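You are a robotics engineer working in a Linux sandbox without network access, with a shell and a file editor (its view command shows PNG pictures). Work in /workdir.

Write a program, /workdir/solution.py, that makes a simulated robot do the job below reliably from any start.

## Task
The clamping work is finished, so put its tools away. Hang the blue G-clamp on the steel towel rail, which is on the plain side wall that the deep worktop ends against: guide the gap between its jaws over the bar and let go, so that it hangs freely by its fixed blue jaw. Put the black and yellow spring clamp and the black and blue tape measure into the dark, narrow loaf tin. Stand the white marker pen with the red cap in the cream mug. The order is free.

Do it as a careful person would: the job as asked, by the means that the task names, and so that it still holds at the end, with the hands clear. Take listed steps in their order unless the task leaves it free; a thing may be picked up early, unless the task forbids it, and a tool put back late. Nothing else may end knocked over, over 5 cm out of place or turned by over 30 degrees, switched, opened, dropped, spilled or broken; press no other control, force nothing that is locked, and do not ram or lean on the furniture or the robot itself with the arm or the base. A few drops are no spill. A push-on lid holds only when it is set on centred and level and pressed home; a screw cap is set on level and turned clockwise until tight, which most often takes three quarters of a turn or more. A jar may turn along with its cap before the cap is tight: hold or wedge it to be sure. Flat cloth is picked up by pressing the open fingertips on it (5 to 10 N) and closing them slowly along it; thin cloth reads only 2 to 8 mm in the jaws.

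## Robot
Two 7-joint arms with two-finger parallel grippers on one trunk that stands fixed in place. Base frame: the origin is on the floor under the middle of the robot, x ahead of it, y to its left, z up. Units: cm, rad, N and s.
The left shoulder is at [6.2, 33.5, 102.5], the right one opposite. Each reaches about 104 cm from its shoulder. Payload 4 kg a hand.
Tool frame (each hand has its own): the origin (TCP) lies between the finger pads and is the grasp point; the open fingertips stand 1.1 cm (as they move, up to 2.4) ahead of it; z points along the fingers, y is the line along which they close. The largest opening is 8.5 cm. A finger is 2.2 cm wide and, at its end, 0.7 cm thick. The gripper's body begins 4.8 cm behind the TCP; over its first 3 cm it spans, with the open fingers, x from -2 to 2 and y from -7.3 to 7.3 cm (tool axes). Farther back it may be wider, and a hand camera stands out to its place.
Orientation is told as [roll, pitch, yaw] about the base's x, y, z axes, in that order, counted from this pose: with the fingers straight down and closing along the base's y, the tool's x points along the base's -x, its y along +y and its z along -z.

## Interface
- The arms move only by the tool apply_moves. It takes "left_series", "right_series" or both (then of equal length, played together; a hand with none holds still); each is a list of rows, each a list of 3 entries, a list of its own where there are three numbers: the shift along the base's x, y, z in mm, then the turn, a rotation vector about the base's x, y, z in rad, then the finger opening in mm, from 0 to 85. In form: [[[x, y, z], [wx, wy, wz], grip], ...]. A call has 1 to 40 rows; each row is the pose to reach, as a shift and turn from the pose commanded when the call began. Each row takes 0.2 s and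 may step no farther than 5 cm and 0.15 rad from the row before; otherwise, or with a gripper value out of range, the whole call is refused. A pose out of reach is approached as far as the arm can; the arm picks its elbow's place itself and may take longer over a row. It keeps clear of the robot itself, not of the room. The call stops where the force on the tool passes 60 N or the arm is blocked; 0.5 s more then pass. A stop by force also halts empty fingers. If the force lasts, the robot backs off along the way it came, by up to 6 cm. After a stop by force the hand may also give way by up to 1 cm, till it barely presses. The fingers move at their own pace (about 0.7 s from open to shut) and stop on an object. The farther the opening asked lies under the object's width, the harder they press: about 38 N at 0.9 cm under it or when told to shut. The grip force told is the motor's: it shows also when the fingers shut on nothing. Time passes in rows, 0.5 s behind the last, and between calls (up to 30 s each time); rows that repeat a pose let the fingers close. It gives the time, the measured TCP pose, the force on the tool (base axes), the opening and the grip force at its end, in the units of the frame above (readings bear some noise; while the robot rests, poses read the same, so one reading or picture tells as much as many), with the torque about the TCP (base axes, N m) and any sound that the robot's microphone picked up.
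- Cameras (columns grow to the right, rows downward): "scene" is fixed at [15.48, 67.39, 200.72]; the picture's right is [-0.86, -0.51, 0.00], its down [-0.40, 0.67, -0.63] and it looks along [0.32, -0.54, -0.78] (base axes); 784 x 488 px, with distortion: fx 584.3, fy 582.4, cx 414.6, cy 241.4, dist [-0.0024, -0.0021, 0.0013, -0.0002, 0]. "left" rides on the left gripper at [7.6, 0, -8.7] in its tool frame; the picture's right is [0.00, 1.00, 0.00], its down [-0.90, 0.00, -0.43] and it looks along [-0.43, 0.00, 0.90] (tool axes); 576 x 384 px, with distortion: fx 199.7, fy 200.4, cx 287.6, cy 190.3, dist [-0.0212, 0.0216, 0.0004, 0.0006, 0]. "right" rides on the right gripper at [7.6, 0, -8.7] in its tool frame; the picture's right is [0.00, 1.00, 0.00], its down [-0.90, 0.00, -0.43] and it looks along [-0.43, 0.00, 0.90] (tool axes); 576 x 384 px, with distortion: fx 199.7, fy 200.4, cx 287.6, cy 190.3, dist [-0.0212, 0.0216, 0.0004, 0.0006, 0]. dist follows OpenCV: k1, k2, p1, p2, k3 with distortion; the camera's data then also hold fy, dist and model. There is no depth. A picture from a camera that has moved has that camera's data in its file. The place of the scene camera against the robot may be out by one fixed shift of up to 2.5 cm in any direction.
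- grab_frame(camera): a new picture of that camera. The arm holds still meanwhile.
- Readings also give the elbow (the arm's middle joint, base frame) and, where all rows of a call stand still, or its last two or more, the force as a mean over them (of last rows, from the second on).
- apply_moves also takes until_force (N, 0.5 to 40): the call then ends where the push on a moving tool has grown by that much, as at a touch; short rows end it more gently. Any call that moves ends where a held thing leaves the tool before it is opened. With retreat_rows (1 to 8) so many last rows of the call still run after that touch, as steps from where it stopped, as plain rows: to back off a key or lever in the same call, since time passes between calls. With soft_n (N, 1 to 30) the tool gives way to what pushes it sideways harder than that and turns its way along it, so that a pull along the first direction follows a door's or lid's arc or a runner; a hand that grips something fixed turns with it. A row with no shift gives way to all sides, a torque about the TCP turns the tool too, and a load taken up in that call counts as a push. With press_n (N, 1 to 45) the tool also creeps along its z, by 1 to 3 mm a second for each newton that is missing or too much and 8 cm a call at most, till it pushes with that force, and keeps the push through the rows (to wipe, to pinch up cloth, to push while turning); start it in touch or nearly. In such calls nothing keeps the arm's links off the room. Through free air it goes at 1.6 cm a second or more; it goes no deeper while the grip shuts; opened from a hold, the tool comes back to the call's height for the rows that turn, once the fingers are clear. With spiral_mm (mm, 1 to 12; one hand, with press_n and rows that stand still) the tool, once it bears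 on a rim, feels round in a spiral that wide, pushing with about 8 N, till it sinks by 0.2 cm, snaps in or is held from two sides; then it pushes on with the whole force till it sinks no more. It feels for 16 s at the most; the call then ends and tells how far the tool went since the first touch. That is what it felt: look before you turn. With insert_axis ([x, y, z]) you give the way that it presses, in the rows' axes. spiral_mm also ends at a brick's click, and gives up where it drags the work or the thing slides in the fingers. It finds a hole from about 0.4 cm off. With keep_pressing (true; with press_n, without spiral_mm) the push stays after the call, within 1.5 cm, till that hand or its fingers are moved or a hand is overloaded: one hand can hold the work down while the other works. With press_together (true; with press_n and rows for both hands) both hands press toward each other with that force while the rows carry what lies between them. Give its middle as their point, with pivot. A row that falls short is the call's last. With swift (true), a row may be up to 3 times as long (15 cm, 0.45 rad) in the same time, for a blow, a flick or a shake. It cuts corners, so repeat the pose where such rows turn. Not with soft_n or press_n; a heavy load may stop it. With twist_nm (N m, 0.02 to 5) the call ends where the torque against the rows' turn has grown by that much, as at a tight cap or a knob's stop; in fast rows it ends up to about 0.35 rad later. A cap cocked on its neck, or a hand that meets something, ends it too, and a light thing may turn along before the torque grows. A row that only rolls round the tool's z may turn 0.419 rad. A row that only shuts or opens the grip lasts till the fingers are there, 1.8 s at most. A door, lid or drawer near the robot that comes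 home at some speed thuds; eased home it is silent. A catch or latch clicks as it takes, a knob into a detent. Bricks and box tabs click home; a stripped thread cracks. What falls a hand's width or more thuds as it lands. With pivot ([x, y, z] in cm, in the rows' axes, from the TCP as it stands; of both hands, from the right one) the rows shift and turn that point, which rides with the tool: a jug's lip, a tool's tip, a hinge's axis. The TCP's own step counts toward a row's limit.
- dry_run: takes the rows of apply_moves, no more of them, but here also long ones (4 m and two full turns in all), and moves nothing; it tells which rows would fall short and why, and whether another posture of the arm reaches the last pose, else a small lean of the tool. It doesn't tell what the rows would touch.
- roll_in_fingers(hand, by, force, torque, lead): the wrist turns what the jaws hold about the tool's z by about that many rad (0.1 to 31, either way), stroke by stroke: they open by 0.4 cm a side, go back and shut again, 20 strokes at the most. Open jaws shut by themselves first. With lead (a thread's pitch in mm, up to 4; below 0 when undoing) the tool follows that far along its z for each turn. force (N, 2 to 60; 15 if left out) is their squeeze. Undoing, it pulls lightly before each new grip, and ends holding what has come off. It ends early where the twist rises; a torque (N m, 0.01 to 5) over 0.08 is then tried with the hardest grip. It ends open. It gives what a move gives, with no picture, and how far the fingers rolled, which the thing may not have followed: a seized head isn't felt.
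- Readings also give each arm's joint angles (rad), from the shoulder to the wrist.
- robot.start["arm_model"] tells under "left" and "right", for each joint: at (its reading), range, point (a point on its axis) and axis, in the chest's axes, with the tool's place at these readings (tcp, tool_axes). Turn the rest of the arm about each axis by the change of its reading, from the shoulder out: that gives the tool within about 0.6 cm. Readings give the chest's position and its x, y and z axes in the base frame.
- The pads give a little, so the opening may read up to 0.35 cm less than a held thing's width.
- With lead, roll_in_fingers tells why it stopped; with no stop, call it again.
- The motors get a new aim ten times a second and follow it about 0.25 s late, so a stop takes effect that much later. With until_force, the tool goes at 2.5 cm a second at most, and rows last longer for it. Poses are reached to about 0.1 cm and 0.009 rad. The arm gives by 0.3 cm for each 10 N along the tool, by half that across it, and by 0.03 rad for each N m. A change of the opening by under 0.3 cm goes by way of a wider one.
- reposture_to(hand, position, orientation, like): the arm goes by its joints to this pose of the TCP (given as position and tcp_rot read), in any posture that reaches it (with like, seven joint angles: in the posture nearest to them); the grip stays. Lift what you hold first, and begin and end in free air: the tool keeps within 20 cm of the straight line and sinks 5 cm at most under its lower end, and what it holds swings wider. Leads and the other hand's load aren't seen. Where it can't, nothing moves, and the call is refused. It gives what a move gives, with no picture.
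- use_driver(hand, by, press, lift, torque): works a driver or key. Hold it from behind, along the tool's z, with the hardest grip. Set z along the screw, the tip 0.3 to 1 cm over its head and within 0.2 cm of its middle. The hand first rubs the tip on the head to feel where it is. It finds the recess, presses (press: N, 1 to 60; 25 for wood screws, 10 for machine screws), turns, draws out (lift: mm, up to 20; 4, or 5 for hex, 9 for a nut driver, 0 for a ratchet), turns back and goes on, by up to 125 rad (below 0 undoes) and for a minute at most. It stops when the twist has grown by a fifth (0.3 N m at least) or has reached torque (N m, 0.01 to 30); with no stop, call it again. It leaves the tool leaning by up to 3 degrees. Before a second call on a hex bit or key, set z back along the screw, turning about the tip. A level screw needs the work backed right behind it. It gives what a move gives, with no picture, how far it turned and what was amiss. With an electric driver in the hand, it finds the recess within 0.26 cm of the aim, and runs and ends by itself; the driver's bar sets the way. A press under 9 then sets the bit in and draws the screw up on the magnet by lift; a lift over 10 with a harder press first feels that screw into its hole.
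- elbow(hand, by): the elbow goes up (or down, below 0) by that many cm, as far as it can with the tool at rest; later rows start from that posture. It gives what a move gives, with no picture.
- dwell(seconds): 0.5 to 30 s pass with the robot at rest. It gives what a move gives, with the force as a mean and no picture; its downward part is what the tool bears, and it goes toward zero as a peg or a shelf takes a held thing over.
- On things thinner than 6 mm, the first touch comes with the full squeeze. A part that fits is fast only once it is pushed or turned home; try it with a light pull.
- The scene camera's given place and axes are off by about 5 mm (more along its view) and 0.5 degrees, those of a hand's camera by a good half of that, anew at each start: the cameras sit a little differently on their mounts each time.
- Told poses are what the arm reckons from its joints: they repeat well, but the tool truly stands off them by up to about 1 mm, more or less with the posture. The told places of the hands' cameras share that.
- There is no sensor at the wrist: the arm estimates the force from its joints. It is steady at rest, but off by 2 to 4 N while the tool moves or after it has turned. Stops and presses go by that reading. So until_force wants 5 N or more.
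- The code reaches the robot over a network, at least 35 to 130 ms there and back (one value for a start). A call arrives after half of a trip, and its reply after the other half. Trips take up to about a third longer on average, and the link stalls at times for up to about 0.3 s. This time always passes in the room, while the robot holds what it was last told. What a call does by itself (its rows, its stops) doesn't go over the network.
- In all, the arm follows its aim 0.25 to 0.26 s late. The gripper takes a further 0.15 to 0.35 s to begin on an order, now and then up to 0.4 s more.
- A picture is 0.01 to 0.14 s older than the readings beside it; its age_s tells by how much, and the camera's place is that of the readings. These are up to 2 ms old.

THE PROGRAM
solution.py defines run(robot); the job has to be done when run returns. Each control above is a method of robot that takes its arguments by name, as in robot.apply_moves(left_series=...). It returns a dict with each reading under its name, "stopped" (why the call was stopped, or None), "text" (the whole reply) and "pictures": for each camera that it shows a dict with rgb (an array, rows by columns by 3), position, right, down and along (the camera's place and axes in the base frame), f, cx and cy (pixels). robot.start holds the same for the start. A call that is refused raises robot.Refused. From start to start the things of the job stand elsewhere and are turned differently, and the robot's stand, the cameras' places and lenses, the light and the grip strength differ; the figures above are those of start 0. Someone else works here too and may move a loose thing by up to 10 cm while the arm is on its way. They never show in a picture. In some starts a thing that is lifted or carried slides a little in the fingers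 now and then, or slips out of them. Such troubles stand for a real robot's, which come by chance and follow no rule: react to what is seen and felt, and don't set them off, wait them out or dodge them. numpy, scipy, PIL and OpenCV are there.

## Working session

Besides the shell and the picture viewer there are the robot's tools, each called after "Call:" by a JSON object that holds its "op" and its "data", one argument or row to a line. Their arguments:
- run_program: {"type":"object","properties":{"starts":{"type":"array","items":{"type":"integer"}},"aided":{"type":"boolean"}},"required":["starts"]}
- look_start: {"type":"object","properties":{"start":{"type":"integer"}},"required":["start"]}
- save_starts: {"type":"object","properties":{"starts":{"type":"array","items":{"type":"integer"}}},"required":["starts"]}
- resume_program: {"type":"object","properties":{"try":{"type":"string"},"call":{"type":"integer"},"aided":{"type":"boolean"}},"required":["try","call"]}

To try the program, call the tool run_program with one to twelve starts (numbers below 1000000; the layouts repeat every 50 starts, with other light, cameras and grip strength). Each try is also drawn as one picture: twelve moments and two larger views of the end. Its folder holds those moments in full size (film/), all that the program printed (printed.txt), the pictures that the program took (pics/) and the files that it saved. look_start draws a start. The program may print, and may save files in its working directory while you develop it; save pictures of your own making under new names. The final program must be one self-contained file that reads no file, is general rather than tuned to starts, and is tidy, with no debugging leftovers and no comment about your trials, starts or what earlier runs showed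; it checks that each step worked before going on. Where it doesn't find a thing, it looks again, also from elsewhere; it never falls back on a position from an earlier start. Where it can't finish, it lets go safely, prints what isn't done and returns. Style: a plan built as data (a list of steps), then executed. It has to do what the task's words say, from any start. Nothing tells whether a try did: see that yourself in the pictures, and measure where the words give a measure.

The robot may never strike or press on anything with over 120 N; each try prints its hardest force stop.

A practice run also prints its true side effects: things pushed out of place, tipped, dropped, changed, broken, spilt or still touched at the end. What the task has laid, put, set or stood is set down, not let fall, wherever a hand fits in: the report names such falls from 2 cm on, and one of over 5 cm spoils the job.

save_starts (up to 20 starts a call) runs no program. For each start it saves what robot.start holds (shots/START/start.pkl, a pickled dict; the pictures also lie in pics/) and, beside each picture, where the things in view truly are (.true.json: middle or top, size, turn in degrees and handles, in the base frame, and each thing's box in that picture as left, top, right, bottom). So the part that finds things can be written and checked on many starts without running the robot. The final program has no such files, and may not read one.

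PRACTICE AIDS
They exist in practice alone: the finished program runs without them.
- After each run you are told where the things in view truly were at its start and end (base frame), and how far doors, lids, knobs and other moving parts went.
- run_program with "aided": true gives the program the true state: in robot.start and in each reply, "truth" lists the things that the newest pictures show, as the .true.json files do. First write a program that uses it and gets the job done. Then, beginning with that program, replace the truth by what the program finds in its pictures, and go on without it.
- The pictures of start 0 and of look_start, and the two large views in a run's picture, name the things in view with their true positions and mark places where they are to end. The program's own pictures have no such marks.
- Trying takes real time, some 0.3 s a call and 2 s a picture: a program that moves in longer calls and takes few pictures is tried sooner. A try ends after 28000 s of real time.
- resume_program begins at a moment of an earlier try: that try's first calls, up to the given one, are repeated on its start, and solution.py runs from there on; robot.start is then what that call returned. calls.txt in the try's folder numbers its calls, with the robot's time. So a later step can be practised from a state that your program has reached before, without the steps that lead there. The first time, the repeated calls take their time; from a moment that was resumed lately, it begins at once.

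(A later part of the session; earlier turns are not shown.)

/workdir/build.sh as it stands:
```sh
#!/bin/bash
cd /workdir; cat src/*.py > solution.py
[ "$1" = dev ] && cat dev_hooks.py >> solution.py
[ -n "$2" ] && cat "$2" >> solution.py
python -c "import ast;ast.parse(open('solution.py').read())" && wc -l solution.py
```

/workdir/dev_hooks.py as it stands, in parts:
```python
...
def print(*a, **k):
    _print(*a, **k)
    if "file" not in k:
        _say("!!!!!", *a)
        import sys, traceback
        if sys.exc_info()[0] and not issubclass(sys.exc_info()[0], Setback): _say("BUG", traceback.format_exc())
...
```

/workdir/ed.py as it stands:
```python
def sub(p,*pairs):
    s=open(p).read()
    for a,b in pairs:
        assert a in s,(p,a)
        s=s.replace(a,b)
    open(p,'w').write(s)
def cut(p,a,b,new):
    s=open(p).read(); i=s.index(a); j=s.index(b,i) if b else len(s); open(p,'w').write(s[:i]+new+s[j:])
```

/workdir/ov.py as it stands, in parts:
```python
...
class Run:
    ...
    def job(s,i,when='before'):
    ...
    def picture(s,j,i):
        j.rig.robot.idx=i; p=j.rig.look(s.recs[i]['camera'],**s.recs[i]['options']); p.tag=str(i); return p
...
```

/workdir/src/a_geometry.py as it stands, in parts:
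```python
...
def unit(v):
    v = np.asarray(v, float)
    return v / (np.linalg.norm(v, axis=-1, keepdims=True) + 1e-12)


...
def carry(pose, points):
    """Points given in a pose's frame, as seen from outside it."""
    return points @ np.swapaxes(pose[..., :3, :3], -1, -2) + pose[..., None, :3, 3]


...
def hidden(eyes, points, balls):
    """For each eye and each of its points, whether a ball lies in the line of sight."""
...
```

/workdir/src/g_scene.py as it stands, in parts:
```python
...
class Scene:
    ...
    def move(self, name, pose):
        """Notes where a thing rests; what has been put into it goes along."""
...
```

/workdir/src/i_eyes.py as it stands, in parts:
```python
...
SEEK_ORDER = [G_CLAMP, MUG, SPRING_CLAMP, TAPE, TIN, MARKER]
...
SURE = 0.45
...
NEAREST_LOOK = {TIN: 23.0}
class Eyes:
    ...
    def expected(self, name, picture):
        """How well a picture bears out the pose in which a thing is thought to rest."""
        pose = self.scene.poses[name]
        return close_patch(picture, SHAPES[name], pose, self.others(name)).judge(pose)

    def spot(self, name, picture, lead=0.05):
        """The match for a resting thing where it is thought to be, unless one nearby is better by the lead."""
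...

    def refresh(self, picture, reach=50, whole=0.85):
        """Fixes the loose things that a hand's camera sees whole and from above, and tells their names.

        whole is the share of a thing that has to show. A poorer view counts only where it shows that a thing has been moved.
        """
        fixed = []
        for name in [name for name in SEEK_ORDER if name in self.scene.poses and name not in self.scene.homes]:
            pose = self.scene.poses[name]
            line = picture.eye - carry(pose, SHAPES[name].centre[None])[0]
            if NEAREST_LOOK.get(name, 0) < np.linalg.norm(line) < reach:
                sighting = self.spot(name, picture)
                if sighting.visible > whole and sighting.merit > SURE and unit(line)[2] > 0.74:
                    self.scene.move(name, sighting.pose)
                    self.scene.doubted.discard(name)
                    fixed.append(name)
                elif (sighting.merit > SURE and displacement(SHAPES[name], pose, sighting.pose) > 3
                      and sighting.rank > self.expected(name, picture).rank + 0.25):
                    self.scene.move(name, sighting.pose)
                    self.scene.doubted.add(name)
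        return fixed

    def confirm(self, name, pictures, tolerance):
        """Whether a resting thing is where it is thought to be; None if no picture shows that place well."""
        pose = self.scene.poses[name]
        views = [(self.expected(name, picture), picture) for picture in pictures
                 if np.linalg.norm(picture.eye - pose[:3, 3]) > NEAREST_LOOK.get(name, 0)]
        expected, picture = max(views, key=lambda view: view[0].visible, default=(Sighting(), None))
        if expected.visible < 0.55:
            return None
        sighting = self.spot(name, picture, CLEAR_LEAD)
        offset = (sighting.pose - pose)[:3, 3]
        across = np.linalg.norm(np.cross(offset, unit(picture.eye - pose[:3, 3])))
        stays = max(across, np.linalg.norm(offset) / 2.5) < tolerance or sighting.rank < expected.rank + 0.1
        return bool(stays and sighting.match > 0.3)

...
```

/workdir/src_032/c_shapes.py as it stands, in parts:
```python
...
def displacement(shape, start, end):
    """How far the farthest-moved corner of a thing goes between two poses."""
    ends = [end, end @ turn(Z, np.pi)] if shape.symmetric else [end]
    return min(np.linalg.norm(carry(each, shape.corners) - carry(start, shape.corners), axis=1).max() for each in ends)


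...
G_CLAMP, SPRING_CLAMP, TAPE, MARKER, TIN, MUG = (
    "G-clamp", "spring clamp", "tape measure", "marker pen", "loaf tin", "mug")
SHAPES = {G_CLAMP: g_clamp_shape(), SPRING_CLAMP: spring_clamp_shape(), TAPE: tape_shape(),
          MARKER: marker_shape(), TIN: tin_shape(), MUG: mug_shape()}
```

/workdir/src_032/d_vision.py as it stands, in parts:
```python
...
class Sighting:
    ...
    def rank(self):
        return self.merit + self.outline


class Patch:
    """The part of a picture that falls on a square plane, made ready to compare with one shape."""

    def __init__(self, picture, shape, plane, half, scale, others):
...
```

View /workdir/view/o.png

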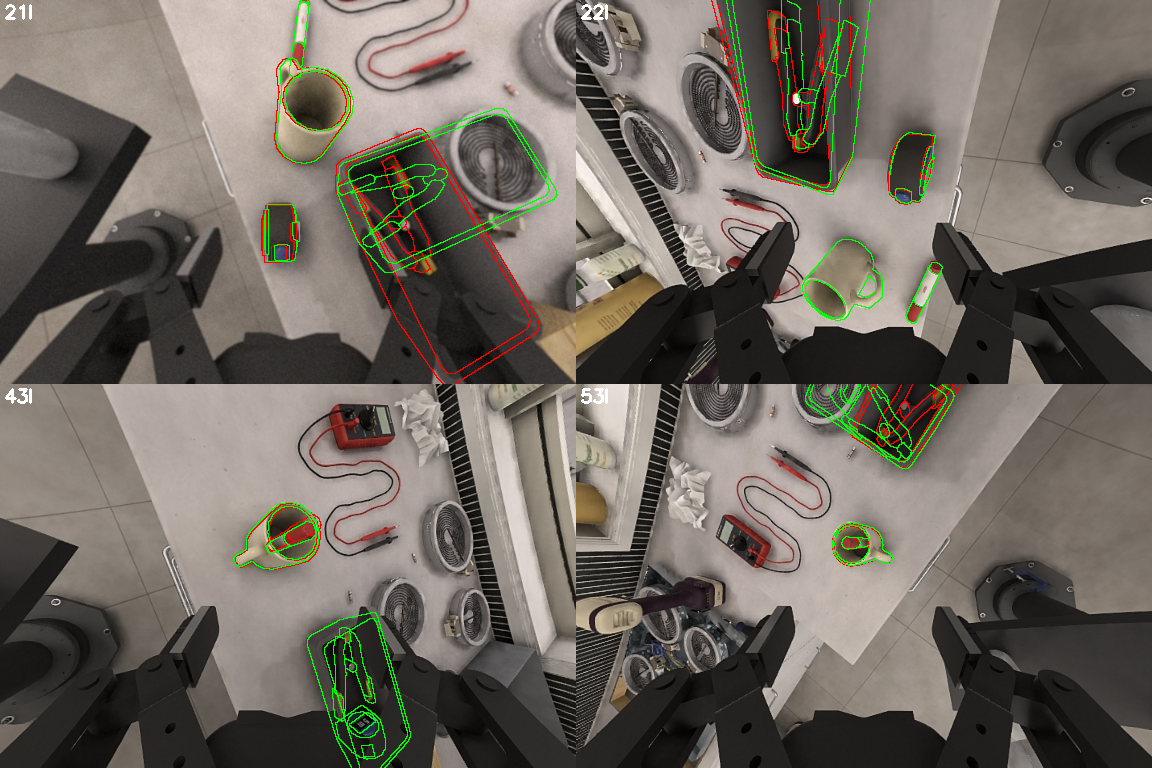

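```bash
cd /workdir; grep -n "def displacement" -A10 src/*.py; cat tconf.py; cat src/g_scene.py
```

```text
src/c_shapes.py:78:def displacement(shape, start, end):
src/c_shapes.py-79-    """How far the farthest-moved corner of a thing goes between two poses."""
src/c_shapes.py-80-    ends = [end, end @ turn(Z, np.pi)] if shape.symmetric else [end]
src/c_shapes.py-81-    return min(np.linalg.norm(carry(each, shape.corners) - carry(start, shape.corners), axis=1).max() for each in ends)
src/c_shapes.py-82-
src/c_shapes.py-83-
src/c_shapes.py-84-def g_clamp_shape():
src/c_shapes.py-85-    """x runs from the screw's handle to the fixed jaw, y from the jaws to the spine."""
src/c_shapes.py-86-    line = [(-3.6, -1.2), (-3.6, 1.1), (-2.85, 3.0), (-0.95, 3.75), (6.2, 3.75), (8.1, 3.0), (8.85, 1.1), (8.85, -2.0)]
src/c_shapes.py-87-    parts = rods("blue", line, 2.2, 1.5) + [
src/c_shapes.py-88-        rod("blue", (7.6, -2.3, 0), (8.7, -2.3, 0), 2.2), rod("blue", (-4.8, -2.3, 0), (-2.5, -2.3, 0), 2.4),
from ov import *
import re
TN={G_CLAMP:'g clamp',MARKER:'marker pen',TIN:'loaf tin',MUG:'mug',TAPE:'tape measure',SPRING_CLAMP:'spring clamp'}
def truth_at(r,i,n):
    for k in list(range(i,min(i+3,len(r.recs)))):
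        for t in r.recs[k]['truth'] or []:
            if t['name']==TN[n] and 'centre' in t: return np.array(t['centre'])
for d in sorted(glob.glob(sys.argv[1])):
    r=Run(os.path.basename(d))
    for l in open(d+'/trace.txt'):
        m=re.search(r'confirm ((?:#\d+\w )+)(.*) (True|False|None)',l)
        if not m: continue
        n=m.group(2); ids=[int(x[1:-1]) for x in m.group(1).split()]
        if len(sys.argv)>2 and n!=MARKER and m.group(3)!='False': continue
        j=r.job(ids[0]); pics=[r.picture(j,i) for i in ids]; P=j.scene.poses[n]
        t=truth_at(r,ids[0],n); off=np.linalg.norm(t[:2]-carry(P,SHAPES[n].centre[None])[0,:2]) if t is not None else -1
        e,p=max([(j.eyes.expected(n,p),p) for p in pics],key=lambda v:v[0].visible)
        there=settle(SHAPES[n],p,P,j.eyes.others(n)); sp=j.eyes.spot(n,p)
        f=lambda s:'m%.2f v%.2f r%.2f d%.1f'%(s.match,s.visible,s.rank,np.linalg.norm((s.pose-P)[:3,3]))
        print(d[-11:],ids,n[:6],m.group(3),'true off %.1f'%off,'| exp',f(e),'| there',f(there),'| spot',f(sp),'| now',j.eyes.confirm(n,pics,1.0 if len(ids)==1 else 1.2),flush=True)


# ------------------------------------- what is where, and where it shall go

SPARE_PLACE = "worktop"
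TIN_FLOOR, MUG_FLOOR, MUG_RIM = 0.4, 0.7, 9.5
SEAT = np.array([7.0, 1.0, 0])
GAP_MIDDLE = 5.3
# How far from the middle of the mug the pen passes its rim, and how it leans.
PEN_STANCES = [(0.5, 0.0), (1.5, 0.0), (2.5, 0.14), (2.5, 0.28), (2.5, 0.4), (2.5, 0.52)]


@dataclass
class Goals:
    """Ways for a held thing, four poses each, that end where it is let go; and what each costs."""
    ways: np.ndarray
    costs: np.ndarray


def lowered(poses, costs, heights):
    return Goals(shift(np.array(heights)[:, None] * Z) @ poses[:, None], costs)


class Scene:
    """What is believed about the room. Poses are those of the things that no hand holds."""

    def __init__(self):
        self.poses, self.homes, self.last_seen, self.taken_from = {}, {}, {}, {}
        self.rail = self.bench = self.lane = None
        self.doubted = {RAIL}

    def others(self, name):
        """Shapes and poses of all but a thing and its contents."""
        return [(SHAPES[each], pose) for each, pose in self.poses.items() if name not in (each, self.homes.get(each, ""))]

    def move(self, name, pose):
        """Notes where a thing rests; what has been put into it goes along."""
        old = self.poses.get(name, pose)
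        if SHAPES[name].symmetric and old[:3, 0] @ pose[:3, 0] < 0:
            pose = pose @ turn(Z, np.pi)
        for each in [each for each, home in self.homes.items() if home == name]:
            self.poses[each] = pose @ inverse(old) @ self.poses[each]
        self.poses[name] = self.last_seen[name] = pose

    def forget(self, name):
        self.poses.pop(name, None)
        self.homes.pop(name, None)

    def solids(self, but=None):
        return [solid for shape, pose in self.others(but) for solid in shape.solids(pose)]

    def set_rail(self, rail):
        """Also sets the bench's frame (on the worktop, level with the foremost thing, x to the back) and the free lane in it."""
        self.rail = rail
        resting = [pose[:3, 3] for pose in {**self.last_seen, **self.taken_from}.values() if pose[2, 3] < WORKTOP + 4]
        depths = carry(inverse(rail), np.array(resting or [80 * X]))[:, 0]
        foremost = depths[abs(depths).argmin()]
        self.bench = rail @ shift(foremost, 0, WORKTOP - rail[2, 3]) @ turn(Z, 0 if foremost > 0 else np.pi)
        self.lane = abs(depths.mean() - foremost) - 1

    def fittings(self):
        """The wall and the rail."""
        if self.rail is None:
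            return []
        parts = [rod("", (-RAIL_HALF, 0, 0), (RAIL_HALF, 0, 0), 2 * RAIL_RADIUS)]
        parts += [rod("", (x, RAIL_RADIUS, 0), (x, -RAIL_DEPTH, 0), 2.4 * RAIL_RADIUS) for x in (-RAIL_HALF, RAIL_HALF)]
        return [box.at(self.rail) for box in [Box(shift(0, -RAIL_DEPTH - 50, 0), (300, 50, 300))] + [part.box for part in parts]]

    def room(self):
        """All that is fixed, with a rising allowance for whatever stands at the back of the worktop."""
        solids = TRUNK + self.fittings() + [Box(shift(0, 0, WORKTOP - 50), (300, 300, 50)), Box(shift(-75, 0, 100), (50, 300, 200))]
        if self.bench is not None:
            solids += [Box(self.bench @ shift(74, 0, 0), (50, 300, 5)),
                       Box(self.bench @ shift(27, 0, 5) @ turn(Y, -np.pi / 4) @ shift(0, 0, -50), (300, 300, 50))]
        return solids

    def no_fly(self):
        """The layer over the worktop in which loose things may stand."""
        if self.bench is None:
            return Box(shift(0, 0, WORKTOP), (300, 300, 10.5))
        return Box(self.bench @ shift(90, 0, 0), (100, 300, 10.5))

    def exposure(self, poses, caution=0):
        """How badly a thing would fall from each pose, from 0 low over the worktop to 1 high up or over the floor."""
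        bench = shift(45, 0, WORKTOP) if self.bench is None else self.bench
        depth, _, height = np.moveaxis((inverse(bench) @ poses)[..., :3, 3], -1, 0)
        return np.maximum(ramp(depth, 1 + caution, -4), ramp(height, 30 - 1.5 * caution, 50))

    def inward(self, name):
        """The shift that takes a thing away from the worktop's edge as far as there is room for it."""
        if self.bench is None:
            return np.zeros(3)
        poses = shift(np.arange(1, 6)[:, None] * self.bench[:3, 0]) @ self.poses[name]
        useful = (clearance(poses, SHAPES[name].balls, self.solids(name)) > 0) & ((inverse(self.bench) @ poses)[:, 0, 3] < 9)
        return np.cumprod(useful).sum() * self.bench[:3, 0]

    def sliding(self, name, offsets, yaws):
        """Motions that slide a thing about its balance point in five stages, and their costs.

        It must keep off the edge, the back of the worktop and other things.
        """
        pose, shape, solids = self.poses[name], SHAPES[name], self.solids(name) + self.fittings()
        balance, shares = (pose @ shift(shape.balance))[:3, 3], np.linspace(0.2, 1, 5)
        motions = shift(balance + shares[:, None] * offsets[:, None]) @ turn(Z, shares * yaws[:, None]) @ shift(-balance)
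        start, end = ((inverse(self.bench) @ each)[..., 0, 3] - self.lane for each in (pose, motions[:, -1] @ pose))
        fair = (end > min(start, -3)) & (end < max(start, 4))
        room = np.full(len(end), -1.0)
        room[fair] = clearance(motions[fair] @ pose, shape.balls, solids).min(axis=1)
        free = room > np.clip(clearance(pose, shape.balls, solids), 0, 2)
        return motions, np.where(free, 0.04 * end ** 2 + 0.1 * (6 - room) ** 2, np.inf)

    def on_worktop(self, place):
        """Whether a thing could rest at a place."""
        return self.bench is None or (inverse(self.bench) @ shift(*place, WORKTOP))[0, 3] > -25

    def landmarks(self, name):
        """Points that a camera should take in to see a thing or the rail."""
        if name == RAIL:
            return carry(self.rail, RAIL_LINE[::2])
        corners = SHAPES[name].corners
        return carry(self.poses[name], corners[::len(corners) // 14 | 1])

    def goals(self, name, home):
        return {RAIL: self._on_rail, TIN: self._in_tin, MUG: self._in_mug, SPARE_PLACE: self._set_aside}[home](name)

    def settled_poses(self, name, home):
        """Poses in which a thing may have come to rest on the rail or in the mug."""
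        if home == RAIL:
            along, skew, seat = combinations(np.arange(-18, 18.1, 0.75), np.radians(np.arange(-50, 51, 20)), [-1.5, 0, 1])
            hooks = SEAT + seat[:, None] * Y
            swing = np.arctan2(*(hooks - SHAPES[name].balance)[:, 1::-1].T)
            return self.rail @ shift(along[:, None] * X) @ turn(Z, skew) @ turn(Y, -np.pi / 2) @ turn(Z, -swing) @ shift(-hooks)
        yaw, (out, lean) = np.radians(np.arange(0, 360, 15))[:, None], np.array(PEN_STANCES).T
        rim = shift(self.poses[MUG][:3, 3]) @ turn(Z, yaw) @ shift(out[:, None] * X + MUG_RIM * Z) @ turn(Y, lean - np.pi / 2)
        return (rim @ shift((6.7 - (MUG_RIM - MUG_FLOOR) / np.cos(lean))[:, None] * X)).reshape(-1, 4, 4)

    def _on_rail(self, name):
        """The gap between the jaws passes level over the bar, and then the fixed jaw comes down on it."""
        along, skew, tip, lean = combinations([-15, -11, -6, 0, 6, 11, 15], np.radians([-35, -25, -12, 0, 12, 25, 35]),
                                              np.radians([-4, 4, 14]), np.radians([-20, -10, 0, 10, 20]))
        seats = SEAT - (1 / np.cos(skew) - 1)[:, None] * 1.2 * Y
        seated = shift(along[:, None] * X) @ turn(Y, lean) @ turn(X, tip) @ turn(Z, skew) @ turn(Y, -np.pi / 2) @ shift(-seats)
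        lift = SEAT[0] - GAP_MIDDLE
        offsets = np.array([(0, 10.5, lift), (0, 7, lift), (0, 0, lift), (0, 0, 0)])
        ways = self.rail @ shift(along[:, None, None] * X) @ turn(X, tip)[:, None] @ shift(offsets) @ turn(X, -tip)[:, None]
        costs = (along / 18) ** 2 + 2 * skew ** 2 + 6 * skew ** 4 + 3 * abs(tip - 0.07) + 2 * abs(lean) + 6 * lean ** 2
        return Goals(ways @ shift(-along[:, None, None] * X) @ seated[:, None], costs)

    def _in_mug(self, name):
        """The pen goes in cap up, foot first."""
        leans = np.radians([-20, -10, 0, 10, 20])
        yaw, a, b = combinations(np.radians(np.arange(0, 360, 15)), leans[1:-1], leans)
        poses = turn(Z, yaw) @ turn(X, a) @ turn(Y, b - np.pi / 2) @ shift(2.3 * X)
        poses[:, 2, 3] += MUG_FLOOR - carry(poses, SHAPES[name].corners)[..., 2].min(axis=1)
        return lowered(shift(self.poses[MUG][:3, 3]) @ poses, 1.5 * abs(a) + 6 * b ** 2, [12, MUG_RIM, 5, 0])

    def _tilted(self, shape, yaws):
        """The resting attitudes with the tilts that a far reach calls for, and their resting heights."""
        rest, yaw, a, b = combinations(range(len(shape.rests)), yaws, np.radians(np.arange(-45, 46, 9)), np.radians(np.arange(-24, 25, 12)))
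        attitudes = np.array(shape.rests)[rest]
        heights = attitudes[:, 2, 3].copy()
        attitudes[:, 2, 3] = 0
        return turn(X, a) @ turn(Y, b) @ turn(Z, yaw) @ attitudes, heights, 0.8 * np.hypot(a, b)

    def _set_aside(self, name):
        shape = SHAPES[name]
        poses, heights, costs = self._tilted(shape, np.radians(np.arange(0, 360, 30)))
        poses[:, 2, 3] = -carry(poses, shape.corners)[..., 2].min(axis=1)
        costs = costs + 0.6 * (poses[:, 2, 3] - heights)
        index, x, y = combinations(np.argsort(costs)[:300], [-4, 0, 4], [-4, 0, 4])
        poses = shift(*self.taken_from[name][:2, 3], WORKTOP) @ shift(np.c_[x, y, 0 * x]) @ poses[index]
        free = clearance(poses, shape.balls, self.solids(name)) > 0.5
        return lowered(poses[free], (costs[index] + 0.15 * np.hypot(x, y))[free], [12, 8, 4.5, 0])

    def _tin_relief(self, scale):
        """Heights of the tin's floor, walls and contents on a grid about its middle."""
        x, y = np.meshgrid(np.arange(-20 * scale, 20 * scale) / scale, np.arange(-20 * scale, 20 * scale) / scale)
        relief = (TIN_FLOOR + 6.2 * np.maximum(np.maximum(abs(x) - 10.5, abs(y) - 4.6), 0)).astype(np.float32)
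        for name in [name for name, home in self.homes.items() if home == TIN]:
            corners, layer = carry(inverse(self.poses[TIN]) @ self.poses[name], SHAPES[name].corners), np.zeros_like(relief)
            cv2.fillConvexPoly(layer, cv2.convexHull(((corners[:, :2] + 20) * scale).astype(np.int32)), corners[:, 2].max())
            relief = np.maximum(relief, layer)
        return relief

    def _in_tin(self, name, scale=5):
        """The thing is lowered onto the relief; low, roomy places near an end of the tin cost least."""
        shape, relief = SHAPES[name], self._tin_relief(scale)
        attitudes, heights, tilts = self._tilted(shape, np.arange(4) * np.pi / 2)
        x, y = combinations(np.arange(-8.8, 8.9, 0.8), np.arange(-2.4, 2.5, 0.6))
        widened = cv2.dilate(relief, np.ones((7, 7)))
        poses, costs = [], []
        for attitude, height, tilt in zip(attitudes, heights, tilts):
            points = carry(attitude, shape.corners)
            columns, rows = (np.round((points[:, i] + offset[:, None] + 20) * scale).astype(int) for i, offset in enumerate((x, y)))
            z, roomy_z = ((levels[rows, columns] - points[:, 2]).max(axis=1) for levels in (relief, widened))
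            drop = z - TIN_FLOOR - height
            cost = tilt + (0.6 + 0.3 * drop) * drop + 0.15 * (roomy_z - z) + 0.15 * np.maximum(10.3 - abs(x) - abs(points[:, 0]).max(), 0)
            for i in np.argsort(cost)[:40]:
                for above in (0, 1, 2, 3):
                    if drop[i] + above < 4.4 and cost[i] < 7:
                        poses.append(shift(x[i], y[i], z[i] + above) @ attitude)
                        costs.append(cost[i] + (0.8 + 0.25 * above) * above)
        return lowered(self.poses[TIN] @ np.reshape(poses, (-1, 4, 4)), np.array(costs), [12, 8, 4.5, 0])
```

```bash
cd /workdir; cat src/h_planner.py | head -330
```

```text
# ------------------------------------------------------------------ planning

PARKED = np.array([0, -0.25, 0, 1.25, 0, 1.85, 1.6])
PLAY = 2.0
HANDOVER_COST = 2.5
# A grasp that costs more is worth sliding a thing for, or dragging it; each such move raises that bar.
SHUNT_COST, DRAG_COST, MOVE_COST = 12.0, 15.5, 1.2
EASY_REACH = 68.0
EASY_SQUEEZE = 13.0
TIP_GAP = -0.05


def opening_for(width):
    """How far the fingers open to take or release something so wide."""
    return np.minimum(width + PLAY, WIDE_OPEN)


@dataclass
class Grasps:
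    """Tool poses in a thing's frame, with the width that each pinches and how far the fingertips reach past it."""
    tools: np.ndarray
    widths: np.ndarray
    bites: np.ndarray
    costs: np.ndarray

    def __getitem__(self, index):
        return Grasps(self.tools[index], self.widths[index], self.bites[index], self.costs[index])

    def load(self, name, index):
        return Load(name, inverse(self.tools[index]), self.bites[index])

    @property
    def openings(self):
        return opening_for(self.widths)

    def strain(self, shape, poses):
        """Cost of the squeeze that keeps the thing from turning in each grasp; the poses broadcast against the grasps.

        Flat pads resist a turn in the thing's own plane far better than one out of it.
        """
        pads = self.tools[:, :3, 3] + (fingertip(self.widths) - 1.2)[:, None] * self.tools[:, :3, 2]
        x, y, _ = (shape.balance - pads).T * shape.weight / EASY_SQUEEZE
        up = np.moveaxis(poses[..., 2, :3], -1, 0)
        return (x * x + y * y) * up[2] ** 2 + (0.3 * (x * up[1] - y * up[0])) ** 2

    def pull(self, shape, poses):
        """Cost of the share of the thing's weight that draws it out toward the fingertips."""
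        down = -(poses[..., 2, :3] * self.tools[:, :3, 2]).sum(axis=-1)
        return shape.weight * np.maximum(down - 0.3, 0)

    def frailty(self, shape):
        """Cost of carrying a heavy thing by a narrow part, which can roll between the pads, or with their very tips."""
        return 0.12 * (shape.weight / self.widths) ** 2 + 0.26 * (shape.weight * np.maximum(1.05 - self.bites, 0)) ** 2


def site_grasps(shape):
    """Every approach to every site that keeps the open hand off the thing."""
    angle, flip = combinations(np.radians(np.arange(0, 360, 12)), [0, np.pi])
    rows = []
    for site in shape.sites:
        frame = facing(site.point, Z if abs(site.closing[2]) < 0.5 else X, site.closing) @ turn(Z, -np.pi / 2)
        tools = frame @ turn(Y, angle) @ turn(Z, flip) @ shift(0, 0, site.bite - fingertip(site.width))
        balls = np.vstack([finger_balls(opening_for(site.width)), HAND_BODY])
        free = clearance(tools[:, None] @ shift(-np.arange(0, 6, 0.7)[:, None] * Z), balls, shape.solids(np.eye(4))).min(axis=1)
        rows += [(tool, site.width, site.bite, site.cost + 0.5 * max(0.6 - room, 0)) for tool, room in zip(tools, free) if room > 0.15]
    return Grasps(*map(np.array, zip(*rows)))


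def hand_gaps(first, second):
    """Clearance between two hands on one thing, for each pair of their grasps."""
    a, b = ([carry_balls(tool, hand_balls(opening)) for tool, opening in zip(each.tools, each.openings)] for each in (first, second))
    starts, b = np.cumsum([0] + [len(balls) for balls in b[:-1]]), np.vstack(b)
    return np.array([np.minimum.reduceat(Cluster(balls).distance(b[:, :3]) - b[:, 3], starts) for balls in a])


def cheapest_path(nodes, costs, true_cost, familiar):
    """The nodes on a cheap way from the first to the second.

    Only edges that come into question are worked out. The others count as ever dearer, except among the first, familiar nodes.
    """
    checked, strange = np.zeros(costs.shape, bool), np.indices(costs.shape).max(axis=0) >= familiar
    for caution in np.linspace(0, 4, 1500):
        before, path = dijkstra(costs * (1 + caution * (strange & ~checked)), indices=0, return_predecessors=True)[1], [1]
        while path[0] > 0:
            path.insert(0, before[path[0]])
        if path[0] < 0:
            break
        unchecked = [edge for edge in zip(path, path[1:]) if not checked[edge]]
        if not unchecked:
            return nodes[path]
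        a, b = min(unchecked, key=min)
        costs[a, b] = costs[b, a] = true_cost(nodes[a], nodes[b])
        checked[a, b] = checked[b, a] = True
    return None


@dataclass
class Stroke:
    """Straight moves of one hand through its key poses, begun in a given posture."""
    hand: str
    keys: np.ndarray
    posture: np.ndarray
    width: float
    cost: float = 0.0
    index: int = 0

    @property
    def opening(self):
        return opening_for(self.width)


@dataclass
class Options:
    """Many possible strokes: their costs so far, the widths and the weight that they pinch, and a way to get their key poses."""
    costs: np.ndarray
    widths: np.ndarray
    weight: float
    keys: callable


class Planner:
    """Chooses grasps, places, viewpoints and ways that the arms can reach without touching anything."""

    def __init__(self, rig, scene):
        self.rig, self.scene = rig, scene
        self.random = np.random.default_rng(0)
        self.site_grasps = {name: site_grasps(shape) for name, shape in SHAPES.items() if shape.sites}
        self.onward, self.tried_holds = {}, {name: [] for name in SHAPES}
        self.waypoints = {hand: PARKED[None] for hand in HANDS}
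        self.parked = {hand: Stroke(hand, arm.chain(PARKED[None])[2], PARKED, WIDE_OPEN) for hand, arm in rig.arms.items()}

    def _usual_room(self, hand):
        """The room as it is while the other arm is parked."""
        return self.scene.room() + [Cluster(self.sweep(self.parked[other(hand)]) + [0, 0, 0, 3])]

    def _present_room(self, hand):
        return self.scene.room() + [Cluster(self.rig.cluster(other(hand)).balls + [0, 0, 0, 3])]

    def _mount(self, hand):
        return Box(shift(self.rig.arms[hand].shoulder - 10 * Z), (7, 7, 18))

    def _bay(self, hand):
        """The space beside and behind the place where an arm parks."""
        return Box(shift(-30, 125 * np.sign(self.rig.arms[hand].shoulder[1]), 100), (50, 100, 200))

    def _postures(self, hand, keys, weight, solids, origin=None):
        """For each series of tool poses, the cost of the best way to hold the arm, and its first posture.

        origin is the posture that a load is carried from or to, if that is not the present one.
        """
        arm = self.rig.arms[hand]
        q = arm.postures(keys.reshape(-1, 4, 4)).reshape(keys.shape[:2] + (-1, 7))
        places, axes, _ = arm.chain(q[:, :, :len(arm.SWIVELS)])
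        room = np.tile(gap(arm.links(places), arm.RADII, solids, care=8.0).min(axis=1), 4)
        margin = arm.margin(q).min(axis=1)
        jump = abs(np.diff(q, axis=1)).max(axis=(1, 3), initial=0)
        change = abs(q[:, 0] - (self.rig.joints(hand) if origin is None else origin))
        toil = 0.12 if origin is not None or hand in self.rig.loads else 0.03
        costs = np.tile(0.3 * arm.SWIVELS ** 2 + arm.overload(places, axes, weight).max(axis=1), 4)
        costs += 0.4 * np.sqrt(change.max(axis=-1)) + toil * change.sum(axis=-1)
        costs += 2 * np.maximum(0.45 - margin, 0) + 0.1 * (8 - room) + 0.3 * jump
        costs[(margin < 0.12) | (room < 2) | (jump > 1.0)] = np.inf
        best = costs.argmin(axis=1)
        return costs.min(axis=1), q[np.arange(len(q)), 0, best]

    def _rate(self, hand, options, solids, groups=None, room=None):
        """Total costs and postures of the options, worked out until each group's best is known."""
        arm, room = self.rig.arms[hand], room or self._usual_room(hand)
        groups = np.zeros(len(options.costs), int) if groups is None else groups
        waiting = np.argsort(options.costs)[:np.isfinite(options.costs).sum()]
        best, totals, postures = np.full(groups.max(initial=0) + 1, np.inf), np.full(len(groups), np.inf), {}
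        for _ in range(60):
            batch, waiting = waiting[:250], waiting[250:]
            if not len(batch):
                break
            keys = options.keys(batch)
            steps = keys[:, :-1, None] + np.diff(keys, axis=1)[:, :, None] * np.arange(3)[:, None, None] / 3
            steps = np.concatenate([steps.reshape(len(keys), -1, 4, 4), keys[:, -1:]], axis=1)
            free = np.where(arm.slack(arm.wrists(keys)).min(axis=1) > 1.2, 1.5, -1.0)
            for balls, against, spare, chosen in [(HAND_BODY, room + solids + [self._mount(hand)], 0.7, True)] + [
                    (finger_balls(opening_for(width)), self.scene.fittings() + solids, 0.0, options.widths[batch] == width)
                    for width in np.unique(options.widths[batch])]:
                chosen = chosen & (free > 0.2)
                free[chosen] = np.minimum(free[chosen], clearance(steps[chosen], balls, against, 2.2).min(axis=1) - spare)
            batch, keys, free = (each[free > 0.2] for each in (batch, keys, free))
            if len(batch):
                costs, q = self._postures(hand, keys, options.weight, room + solids)
                totals[batch] = options.costs[batch] + costs + 0.6 * (1.5 - free) ** 2
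                postures.update(zip(batch, q))
                np.minimum.at(best, groups[batch], totals[batch])
                waiting = waiting[options.costs[waiting] + 0.5 < best[groups[waiting]]]
        return totals, postures

    def _traced(self, hand, keys, q, solids):
        """The exact first posture, if the arm can follow the keys from it."""
        arm = self.rig.arms[hand]
        q, reached = arm.follow(q, keys[0], rounds=8)
        way = [q]
        for pose in [pose for a, b in zip(keys, keys[1:]) for pose in between(a, b, 3.0, 0.15)]:
            q, arrived = arm.follow(q, pose)
            way.append(q)
            reached &= arrived
        places, _, poses = arm.chain(np.array(way))
        room = min(gap(arm.links(places), arm.RADII, solids).min(), arm.own_gap(places, poses, self.rig.burden(hand)).min())
        return way[0] if reached and arm.margin(np.array(way)).min() > 0.06 and room > 1 else None

    def _strokes(self, hand, options, totals, postures, room=None):
        """The rated options that bear a close check, best first."""
        for index in np.argsort(totals)[:min(25, np.isfinite(totals).sum())]:
            keys = options.keys(np.array([index]))[0]
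            posture = self._traced(hand, keys, postures[index], room or self._usual_room(hand))
            if posture is not None:
                yield Stroke(hand, keys, posture, options.widths[index], totals[index], index)

    def _best(self, hand, options, solids, room):
        """The best of the options to which the arm has a way from where it is."""
        strokes = self._strokes(hand, options, *self._rate(hand, options, solids, room=room), room)
        return next((stroke for stroke in islice(strokes, 7) if self.route(hand, stroke.posture, rounds=1) is not None), None)

    def _pinches(self, name):
        """Grasps from above with the fingertips no lower than the worktop: their tool poses, and how each holds the thing."""
        grasps = self.site_grasps[name]
        tools = self.scene.poses[name] @ grasps.tools
        index, roll = combinations(np.flatnonzero((tools[:, 2, 2] < -0.55) & (abs(tools[:, 2, 1]) < 0.3)), np.radians(np.arange(-24, 25, 6)))
        grasps, tools = grasps[index], tools[index]
        points = tools[:, :3, 3] + (fingertip(grasps.widths) - grasps.bites)[:, None] * tools[:, :3, 2]
        faces = points[:, 2] + np.outer([-0.5, 0.5], grasps.widths * tools[:, 2, 1])
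        tools = about(points, (roll - np.arcsin(tools[:, 2, 1]))[:, None] * unit(np.cross(tools[:, :3, 1], Z))) @ tools
        lowest = np.minimum(*[tools[:, 2, 3] + fingertip(opening) * tools[:, 2, 2] - 1.1 * abs(tools[:, 2, 0])
                              - (opening / 2 + 0.7) * abs(tools[:, 2, 1]) for opening in (grasps.widths, grasps.openings)])
        back = np.maximum(WORKTOP + TIP_GAP - lowest, 0) / -tools[:, 2, 2]
        tools, grasps.tools = (each @ shift(-back[:, None] * Z) for each in (tools, grasps.tools))
        tips = tools[:, 2, 3] + fingertip(grasps.widths) * tools[:, 2, 2] + np.outer([-0.5, 0.5], grasps.widths * tools[:, 2, 1])
        grasps.bites = (faces - tips).min(axis=0) + 0.6 * abs(tools[:, 2, 0])
        grasps.costs += (1 + SHAPES[name].weight) * (np.maximum(0.83 - grasps.bites, 0) ** 2 + abs(roll)) + 0.5 * (1 + tools[:, 2, 2])
        for pose, width in self.tried_holds[name]:
            grasps.costs += 0.7 * (apart(grasps.tools, inverse(pose))[1] < 0.5) + 0.5 * (grasps.widths == width)
        return tools[grasps.bites > -0.2], grasps[grasps.bites > -0.2]

    def _liftings(self, name):
        """The tool poses in which each hold takes up a thing's weight, and those holds.

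        Where its weight would twist it, it is reared up on its far end. A shallow hold does not carry a heavy thing safely.
        """
        pose, shape = self.scene.poses[name], SHAPES[name]
        tools, holds = self._pinches(name)
        index, rear = combinations(np.arange(len(tools)), np.radians([0, 40, 65, 78]))
        useful = (rear == 0) | (holds.strain(shape, pose)[index] > 1.2)
        tools, holds, rear = tools[index[useful]], holds[index[useful]], rear[useful]
        pads = tools[:, :3, 3] + tools[:, :3, 2]
        axes = unit(np.cross(Z, carry(pose, np.array([shape.balance]))[0] - pads))
        motions = np.stack([about(pads, share * rear[:, None] * axes) for share in np.linspace(0, 1, 5)], axis=1)
        sunk = WORKTOP - carry(motions @ pose, shape.corners[::3])[..., 2].min(axis=-1)
        strain = holds.strain(shape, motions[:, -1] @ pose)
        holds.costs += strain + 2 * np.maximum(strain - 1.2, 0) + 0.8 * rear + 0.13 * shape.weight ** 2 * ramp(holds.bites, 0.75, 0.62)
        return shift((sunk - sunk[:, :1])[..., None] * Z) @ motions @ tools[:, None], holds

    def _pick_options(self, hand, name, liftings, holds):
        """Strokes that pinch a thing and lift it away from the edge. The worktop shares the weight at first."""
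        arm, weight, inward = self.rig.arms[hand], SHAPES[name].weight, shift(self.scene.inward(name))

        def keys(batch):
            rising = list(np.moveaxis(liftings[batch], 1, 0))
            lifted = [arm.eased(shift(height * Z) @ arm.drawn_in(inward @ rising[-1], weight)) for height in (3.5, 12)]
            return np.stack(self._way_in(hand, rising[0]) + rising + [shift(2 * Z) @ rising[-1]] + lifted, axis=1)

        return Options(self._if_reached(hand, liftings, holds.costs), holds.widths, weight / 2, keys)

    def above(self, hand, tools):
        return self.rig.arms[hand].eased(shift(12 * Z) @ tools)

    def _way_in(self, hand, tools):
        return [self.above(hand, tools), tools @ shift(-5 * Z)]

    def _if_reached(self, hand, series, costs):
        """The costs, made infinite where a series of tool poses leaves the arm's reach."""
        arm = self.rig.arms[hand]
        return np.where(arm.slack(arm.wrists(series)).min(axis=-1) > 1.2, costs, np.inf)

    def _risk(self, name, grasps, poses):
        """Cost of the chance that a thing turns in the fingers, or slides out where it would fall badly."""
        strain = grasps.strain(SHAPES[name], poses)
        return strain + self.scene.exposure(poses) * (3 * strain + 1.3 * grasps.pull(SHAPES[name], poses))

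    def _place_options(self, hand, name, goals, grasps):
        """Every goal with every grasp: the way in, and then the hand drawn back."""
        arm, count = self.rig.arms[hand], len(grasps.costs)
        costs = goals.costs[:, None] + grasps.costs + self._risk(name, grasps, goals.ways[:, -1:])
        costs += self.scene.exposure(goals.ways[:, -1:]) * grasps.frailty(SHAPES[name])
        costs[clearance(goals.ways[:, 0], SHAPES[name].balls, [self._mount(each) for each in HANDS]) < 1.5] = np.inf
        for key in (1, -1):
            costs[arm.slack(carry(goals.ways[:, key], arm.wrists(grasps.tools))) < 1.2] = np.inf
        costs[carry(goals.ways[:, -1], arm.wrists(grasps.tools))[..., 2] < WORKTOP + 8] = np.inf

        def keys(batch):
            tools = goals.ways[batch // count] @ grasps.tools[batch % count, None]
            tools[:, 0] = arm.eased(tools[:, 0])
            return np.concatenate([tools, tools[:, [-1, 0]] @ shift(-5 * Z)], axis=1)

        return Options(costs.ravel(), np.tile(grasps.widths, len(goals.costs)), SHAPES[name].weight, keys)

    def _direct_costs(self, hand, name, goals, grasps, each=True):
        """What it costs to bring the thing home in each grasp, or in the most promising ones."""
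        groups = np.tile(np.arange(len(grasps.costs)), len(goals.costs))
        options = self._place_options(hand, name, goals, grasps)
        totals = self._rate(hand, options, self.scene.solids(name), groups * each)[0]
        return totals.reshape(-1, len(grasps.costs)).min(axis=0, initial=np.inf)

    def _passing_costs(self, name, grasps, onward):
        """What it costs to pass the thing from each grasp to each site grasp of the other hand, and go on."""
        gaps = hand_gaps(grasps, self.site_grasps[name])
        costs = HANDOVER_COST + 0.3 * grasps.frailty(SHAPES[name])[:, None] + 0.5 * np.maximum(3 - gaps, 0) + onward
        return np.where(gaps > 0.8, costs, np.inf)

    def _onward_costs(self, hand, name, home):
        """What it costs a hand to bring the thing home from each site grasp: by itself, and with one more handover."""
        if (name, home) not in self.onward:
            grasps, goals = self.site_grasps[name], self.scene.goals(name, home)
            direct = {each: self._direct_costs(each, name, goals, grasps) for each in HANDS}
            self.onward[name, home] = {each: (
                direct[each], grasps.costs + self._passing_costs(name, grasps, direct[other(each)]).min(axis=1)) for each in HANDS}
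        return self.onward[name, home][hand]

    def _homeward(self, hand, name, home, holds, passing, each=True):
        """What it costs to bring a thing home from each hold, by passing it to the other hand or else straight."""
        if passing:
            return holds.costs + self._passing_costs(name, holds, np.minimum(*self._onward_costs(other(hand), name, home))).min(axis=1)
        return self._direct_costs(hand, name, self.scene.goals(name, home), holds, each)
```

```bash
cd /workdir; python - <<'EOF'
from ed import *
cut('src/i_eyes.py','    def refresh(self','    def confirm(','''    def refresh(self, picture, reach=50, whole=0.85):
        """Fixes the loose things that a hand's camera sees whole and from above, and tells their names.

        whole is the share that has to show of a thing in doubt. A poorer view counts only where it shows that a thing has been moved.
        """
        fixed = []
        for name in [name for name in SEEK_ORDER if name in self.scene.poses and name not in self.scene.homes]:
            pose = self.scene.poses[name]
            line = picture.eye - carry(pose, SHAPES[name].centre[None])[0]
            if not NEAREST_LOOK.get(name, 0) < np.linalg.norm(line) < reach:
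                continue
            sighting, needed = self.spot(name, picture), whole if name in self.scene.doubted else 0.96
            if sighting.merit < SURE:
                continue
            moved = displacement(SHAPES[name], pose, sighting.pose) > 3 and sighting.refutes(self.expected(name, picture))
            if sighting.visible > needed and unit(line)[2] > 0.74:
                self.scene.move(name, sighting.pose)
                self.scene.doubted.discard(name)
                fixed.append(name)
            elif moved:
                self.scene.move(name, sighting.pose)
                self.scene.doubted.add(name)
        return fixed

''')
sub('src/d_vision.py',('''        return self.merit + self.outline
''','''        return self.merit + self.outline

    def refutes(self, rival):
        """Whether it is clearly the better one, and not merely because the other is hidden."""
        return rival.visible > 0.3 and self.match > rival.match + 0.1 and self.rank > rival.rank + 0.25
'''))
EOF
sed -n '/def refresh/,/def confirm/p' src/i_eyes.py
cat > tq.py <<'EOF'
from ov import *
f=lambda s:'m%.2f v%.2f r%.2f'%(s.match,s.visible,s.rank)
for r,ids in (('032_start120',[21]),('032_start133',[22,43,53]),('032_start105',[8,10])):
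    R=Run(r)
    for i in ids:
        j=R.job(i); p=R.picture(j,i); P=j.scene.poses[TIN]; j.scene.doubted=set()
        e=j.eyes.expected(TIN,p); s=j.eyes.spot(TIN,p)
        print(r,i,'exp',f(e),'spot',f(s),'d%.1f'%displacement(SHAPES[TIN],P,s.pose),j.eyes.refresh(p),j.scene.doubted,'moved %.1f'%displacement(SHAPES[TIN],P,j.scene.poses[TIN]))
EOF
python tq.py
```

```text
    def refresh(self, picture, reach=50, whole=0.85):
        """Fixes the loose things that a hand's camera sees whole and from above, and tells their names.

        whole is the share that has to show of a thing in doubt. A poorer view counts only where it shows that a thing has been moved.
        """
        fixed = []
        for name in [name for name in SEEK_ORDER if name in self.scene.poses and name not in self.scene.homes]:
            pose = self.scene.poses[name]
            line = picture.eye - carry(pose, SHAPES[name].centre[None])[0]
            if not NEAREST_LOOK.get(name, 0) < np.linalg.norm(line) < reach:
                continue
            sighting, needed = self.spot(name, picture), whole if name in self.scene.doubted else 0.96
            if sighting.merit < SURE:
                continue
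            moved = displacement(SHAPES[name], pose, sighting.pose) > 3 and sighting.refutes(self.expected(name, picture))
            if sighting.visible > needed and unit(line)[2] > 0.74:
                self.scene.move(name, sighting.pose)
                self.scene.doubted.discard(name)
                fixed.append(name)
            elif moved:
                self.scene.move(name, sighting.pose)
                self.scene.doubted.add(name)
        return fixed

    def confirm(self, name, pictures, tolerance):
032_start120 21 exp m0.65 v0.68 r0.69 spot m0.68 v0.66 r0.73 d0.6 ['mug', 'tape measure'] {'marker pen'} moved 0.0
032_start133 22 exp m0.67 v0.75 r0.81 spot m0.74 v0.87 r1.04 d3.2 ['tape measure'] set() moved 0.0
032_start133 43 exp m0.72 v0.31 r0.46 spot m0.78 v0.32 r0.49 d1.3 ['mug'] set() moved 0.0
032_start133 53 exp m0.74 v0.54 r0.71 spot m0.75 v0.54 r0.72 d0.5 ['mug'] set() moved 0.0
032_start105 8 exp m0.77 v0.63 r0.84 spot m0.81 v0.63 r0.87 d0.4 ['tape measure', 'marker pen'] set() moved 0.0
032_start105 10 exp m0.58 v0.52 r0.55 spot m0.60 v0.50 r0.57 d0.6 ['G-clamp', 'spring clamp'] set() moved 0.0
```

```bash
cd /workdir; ./build.sh dev; cp -r src src_034
```

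```text
2493 solution.py
```

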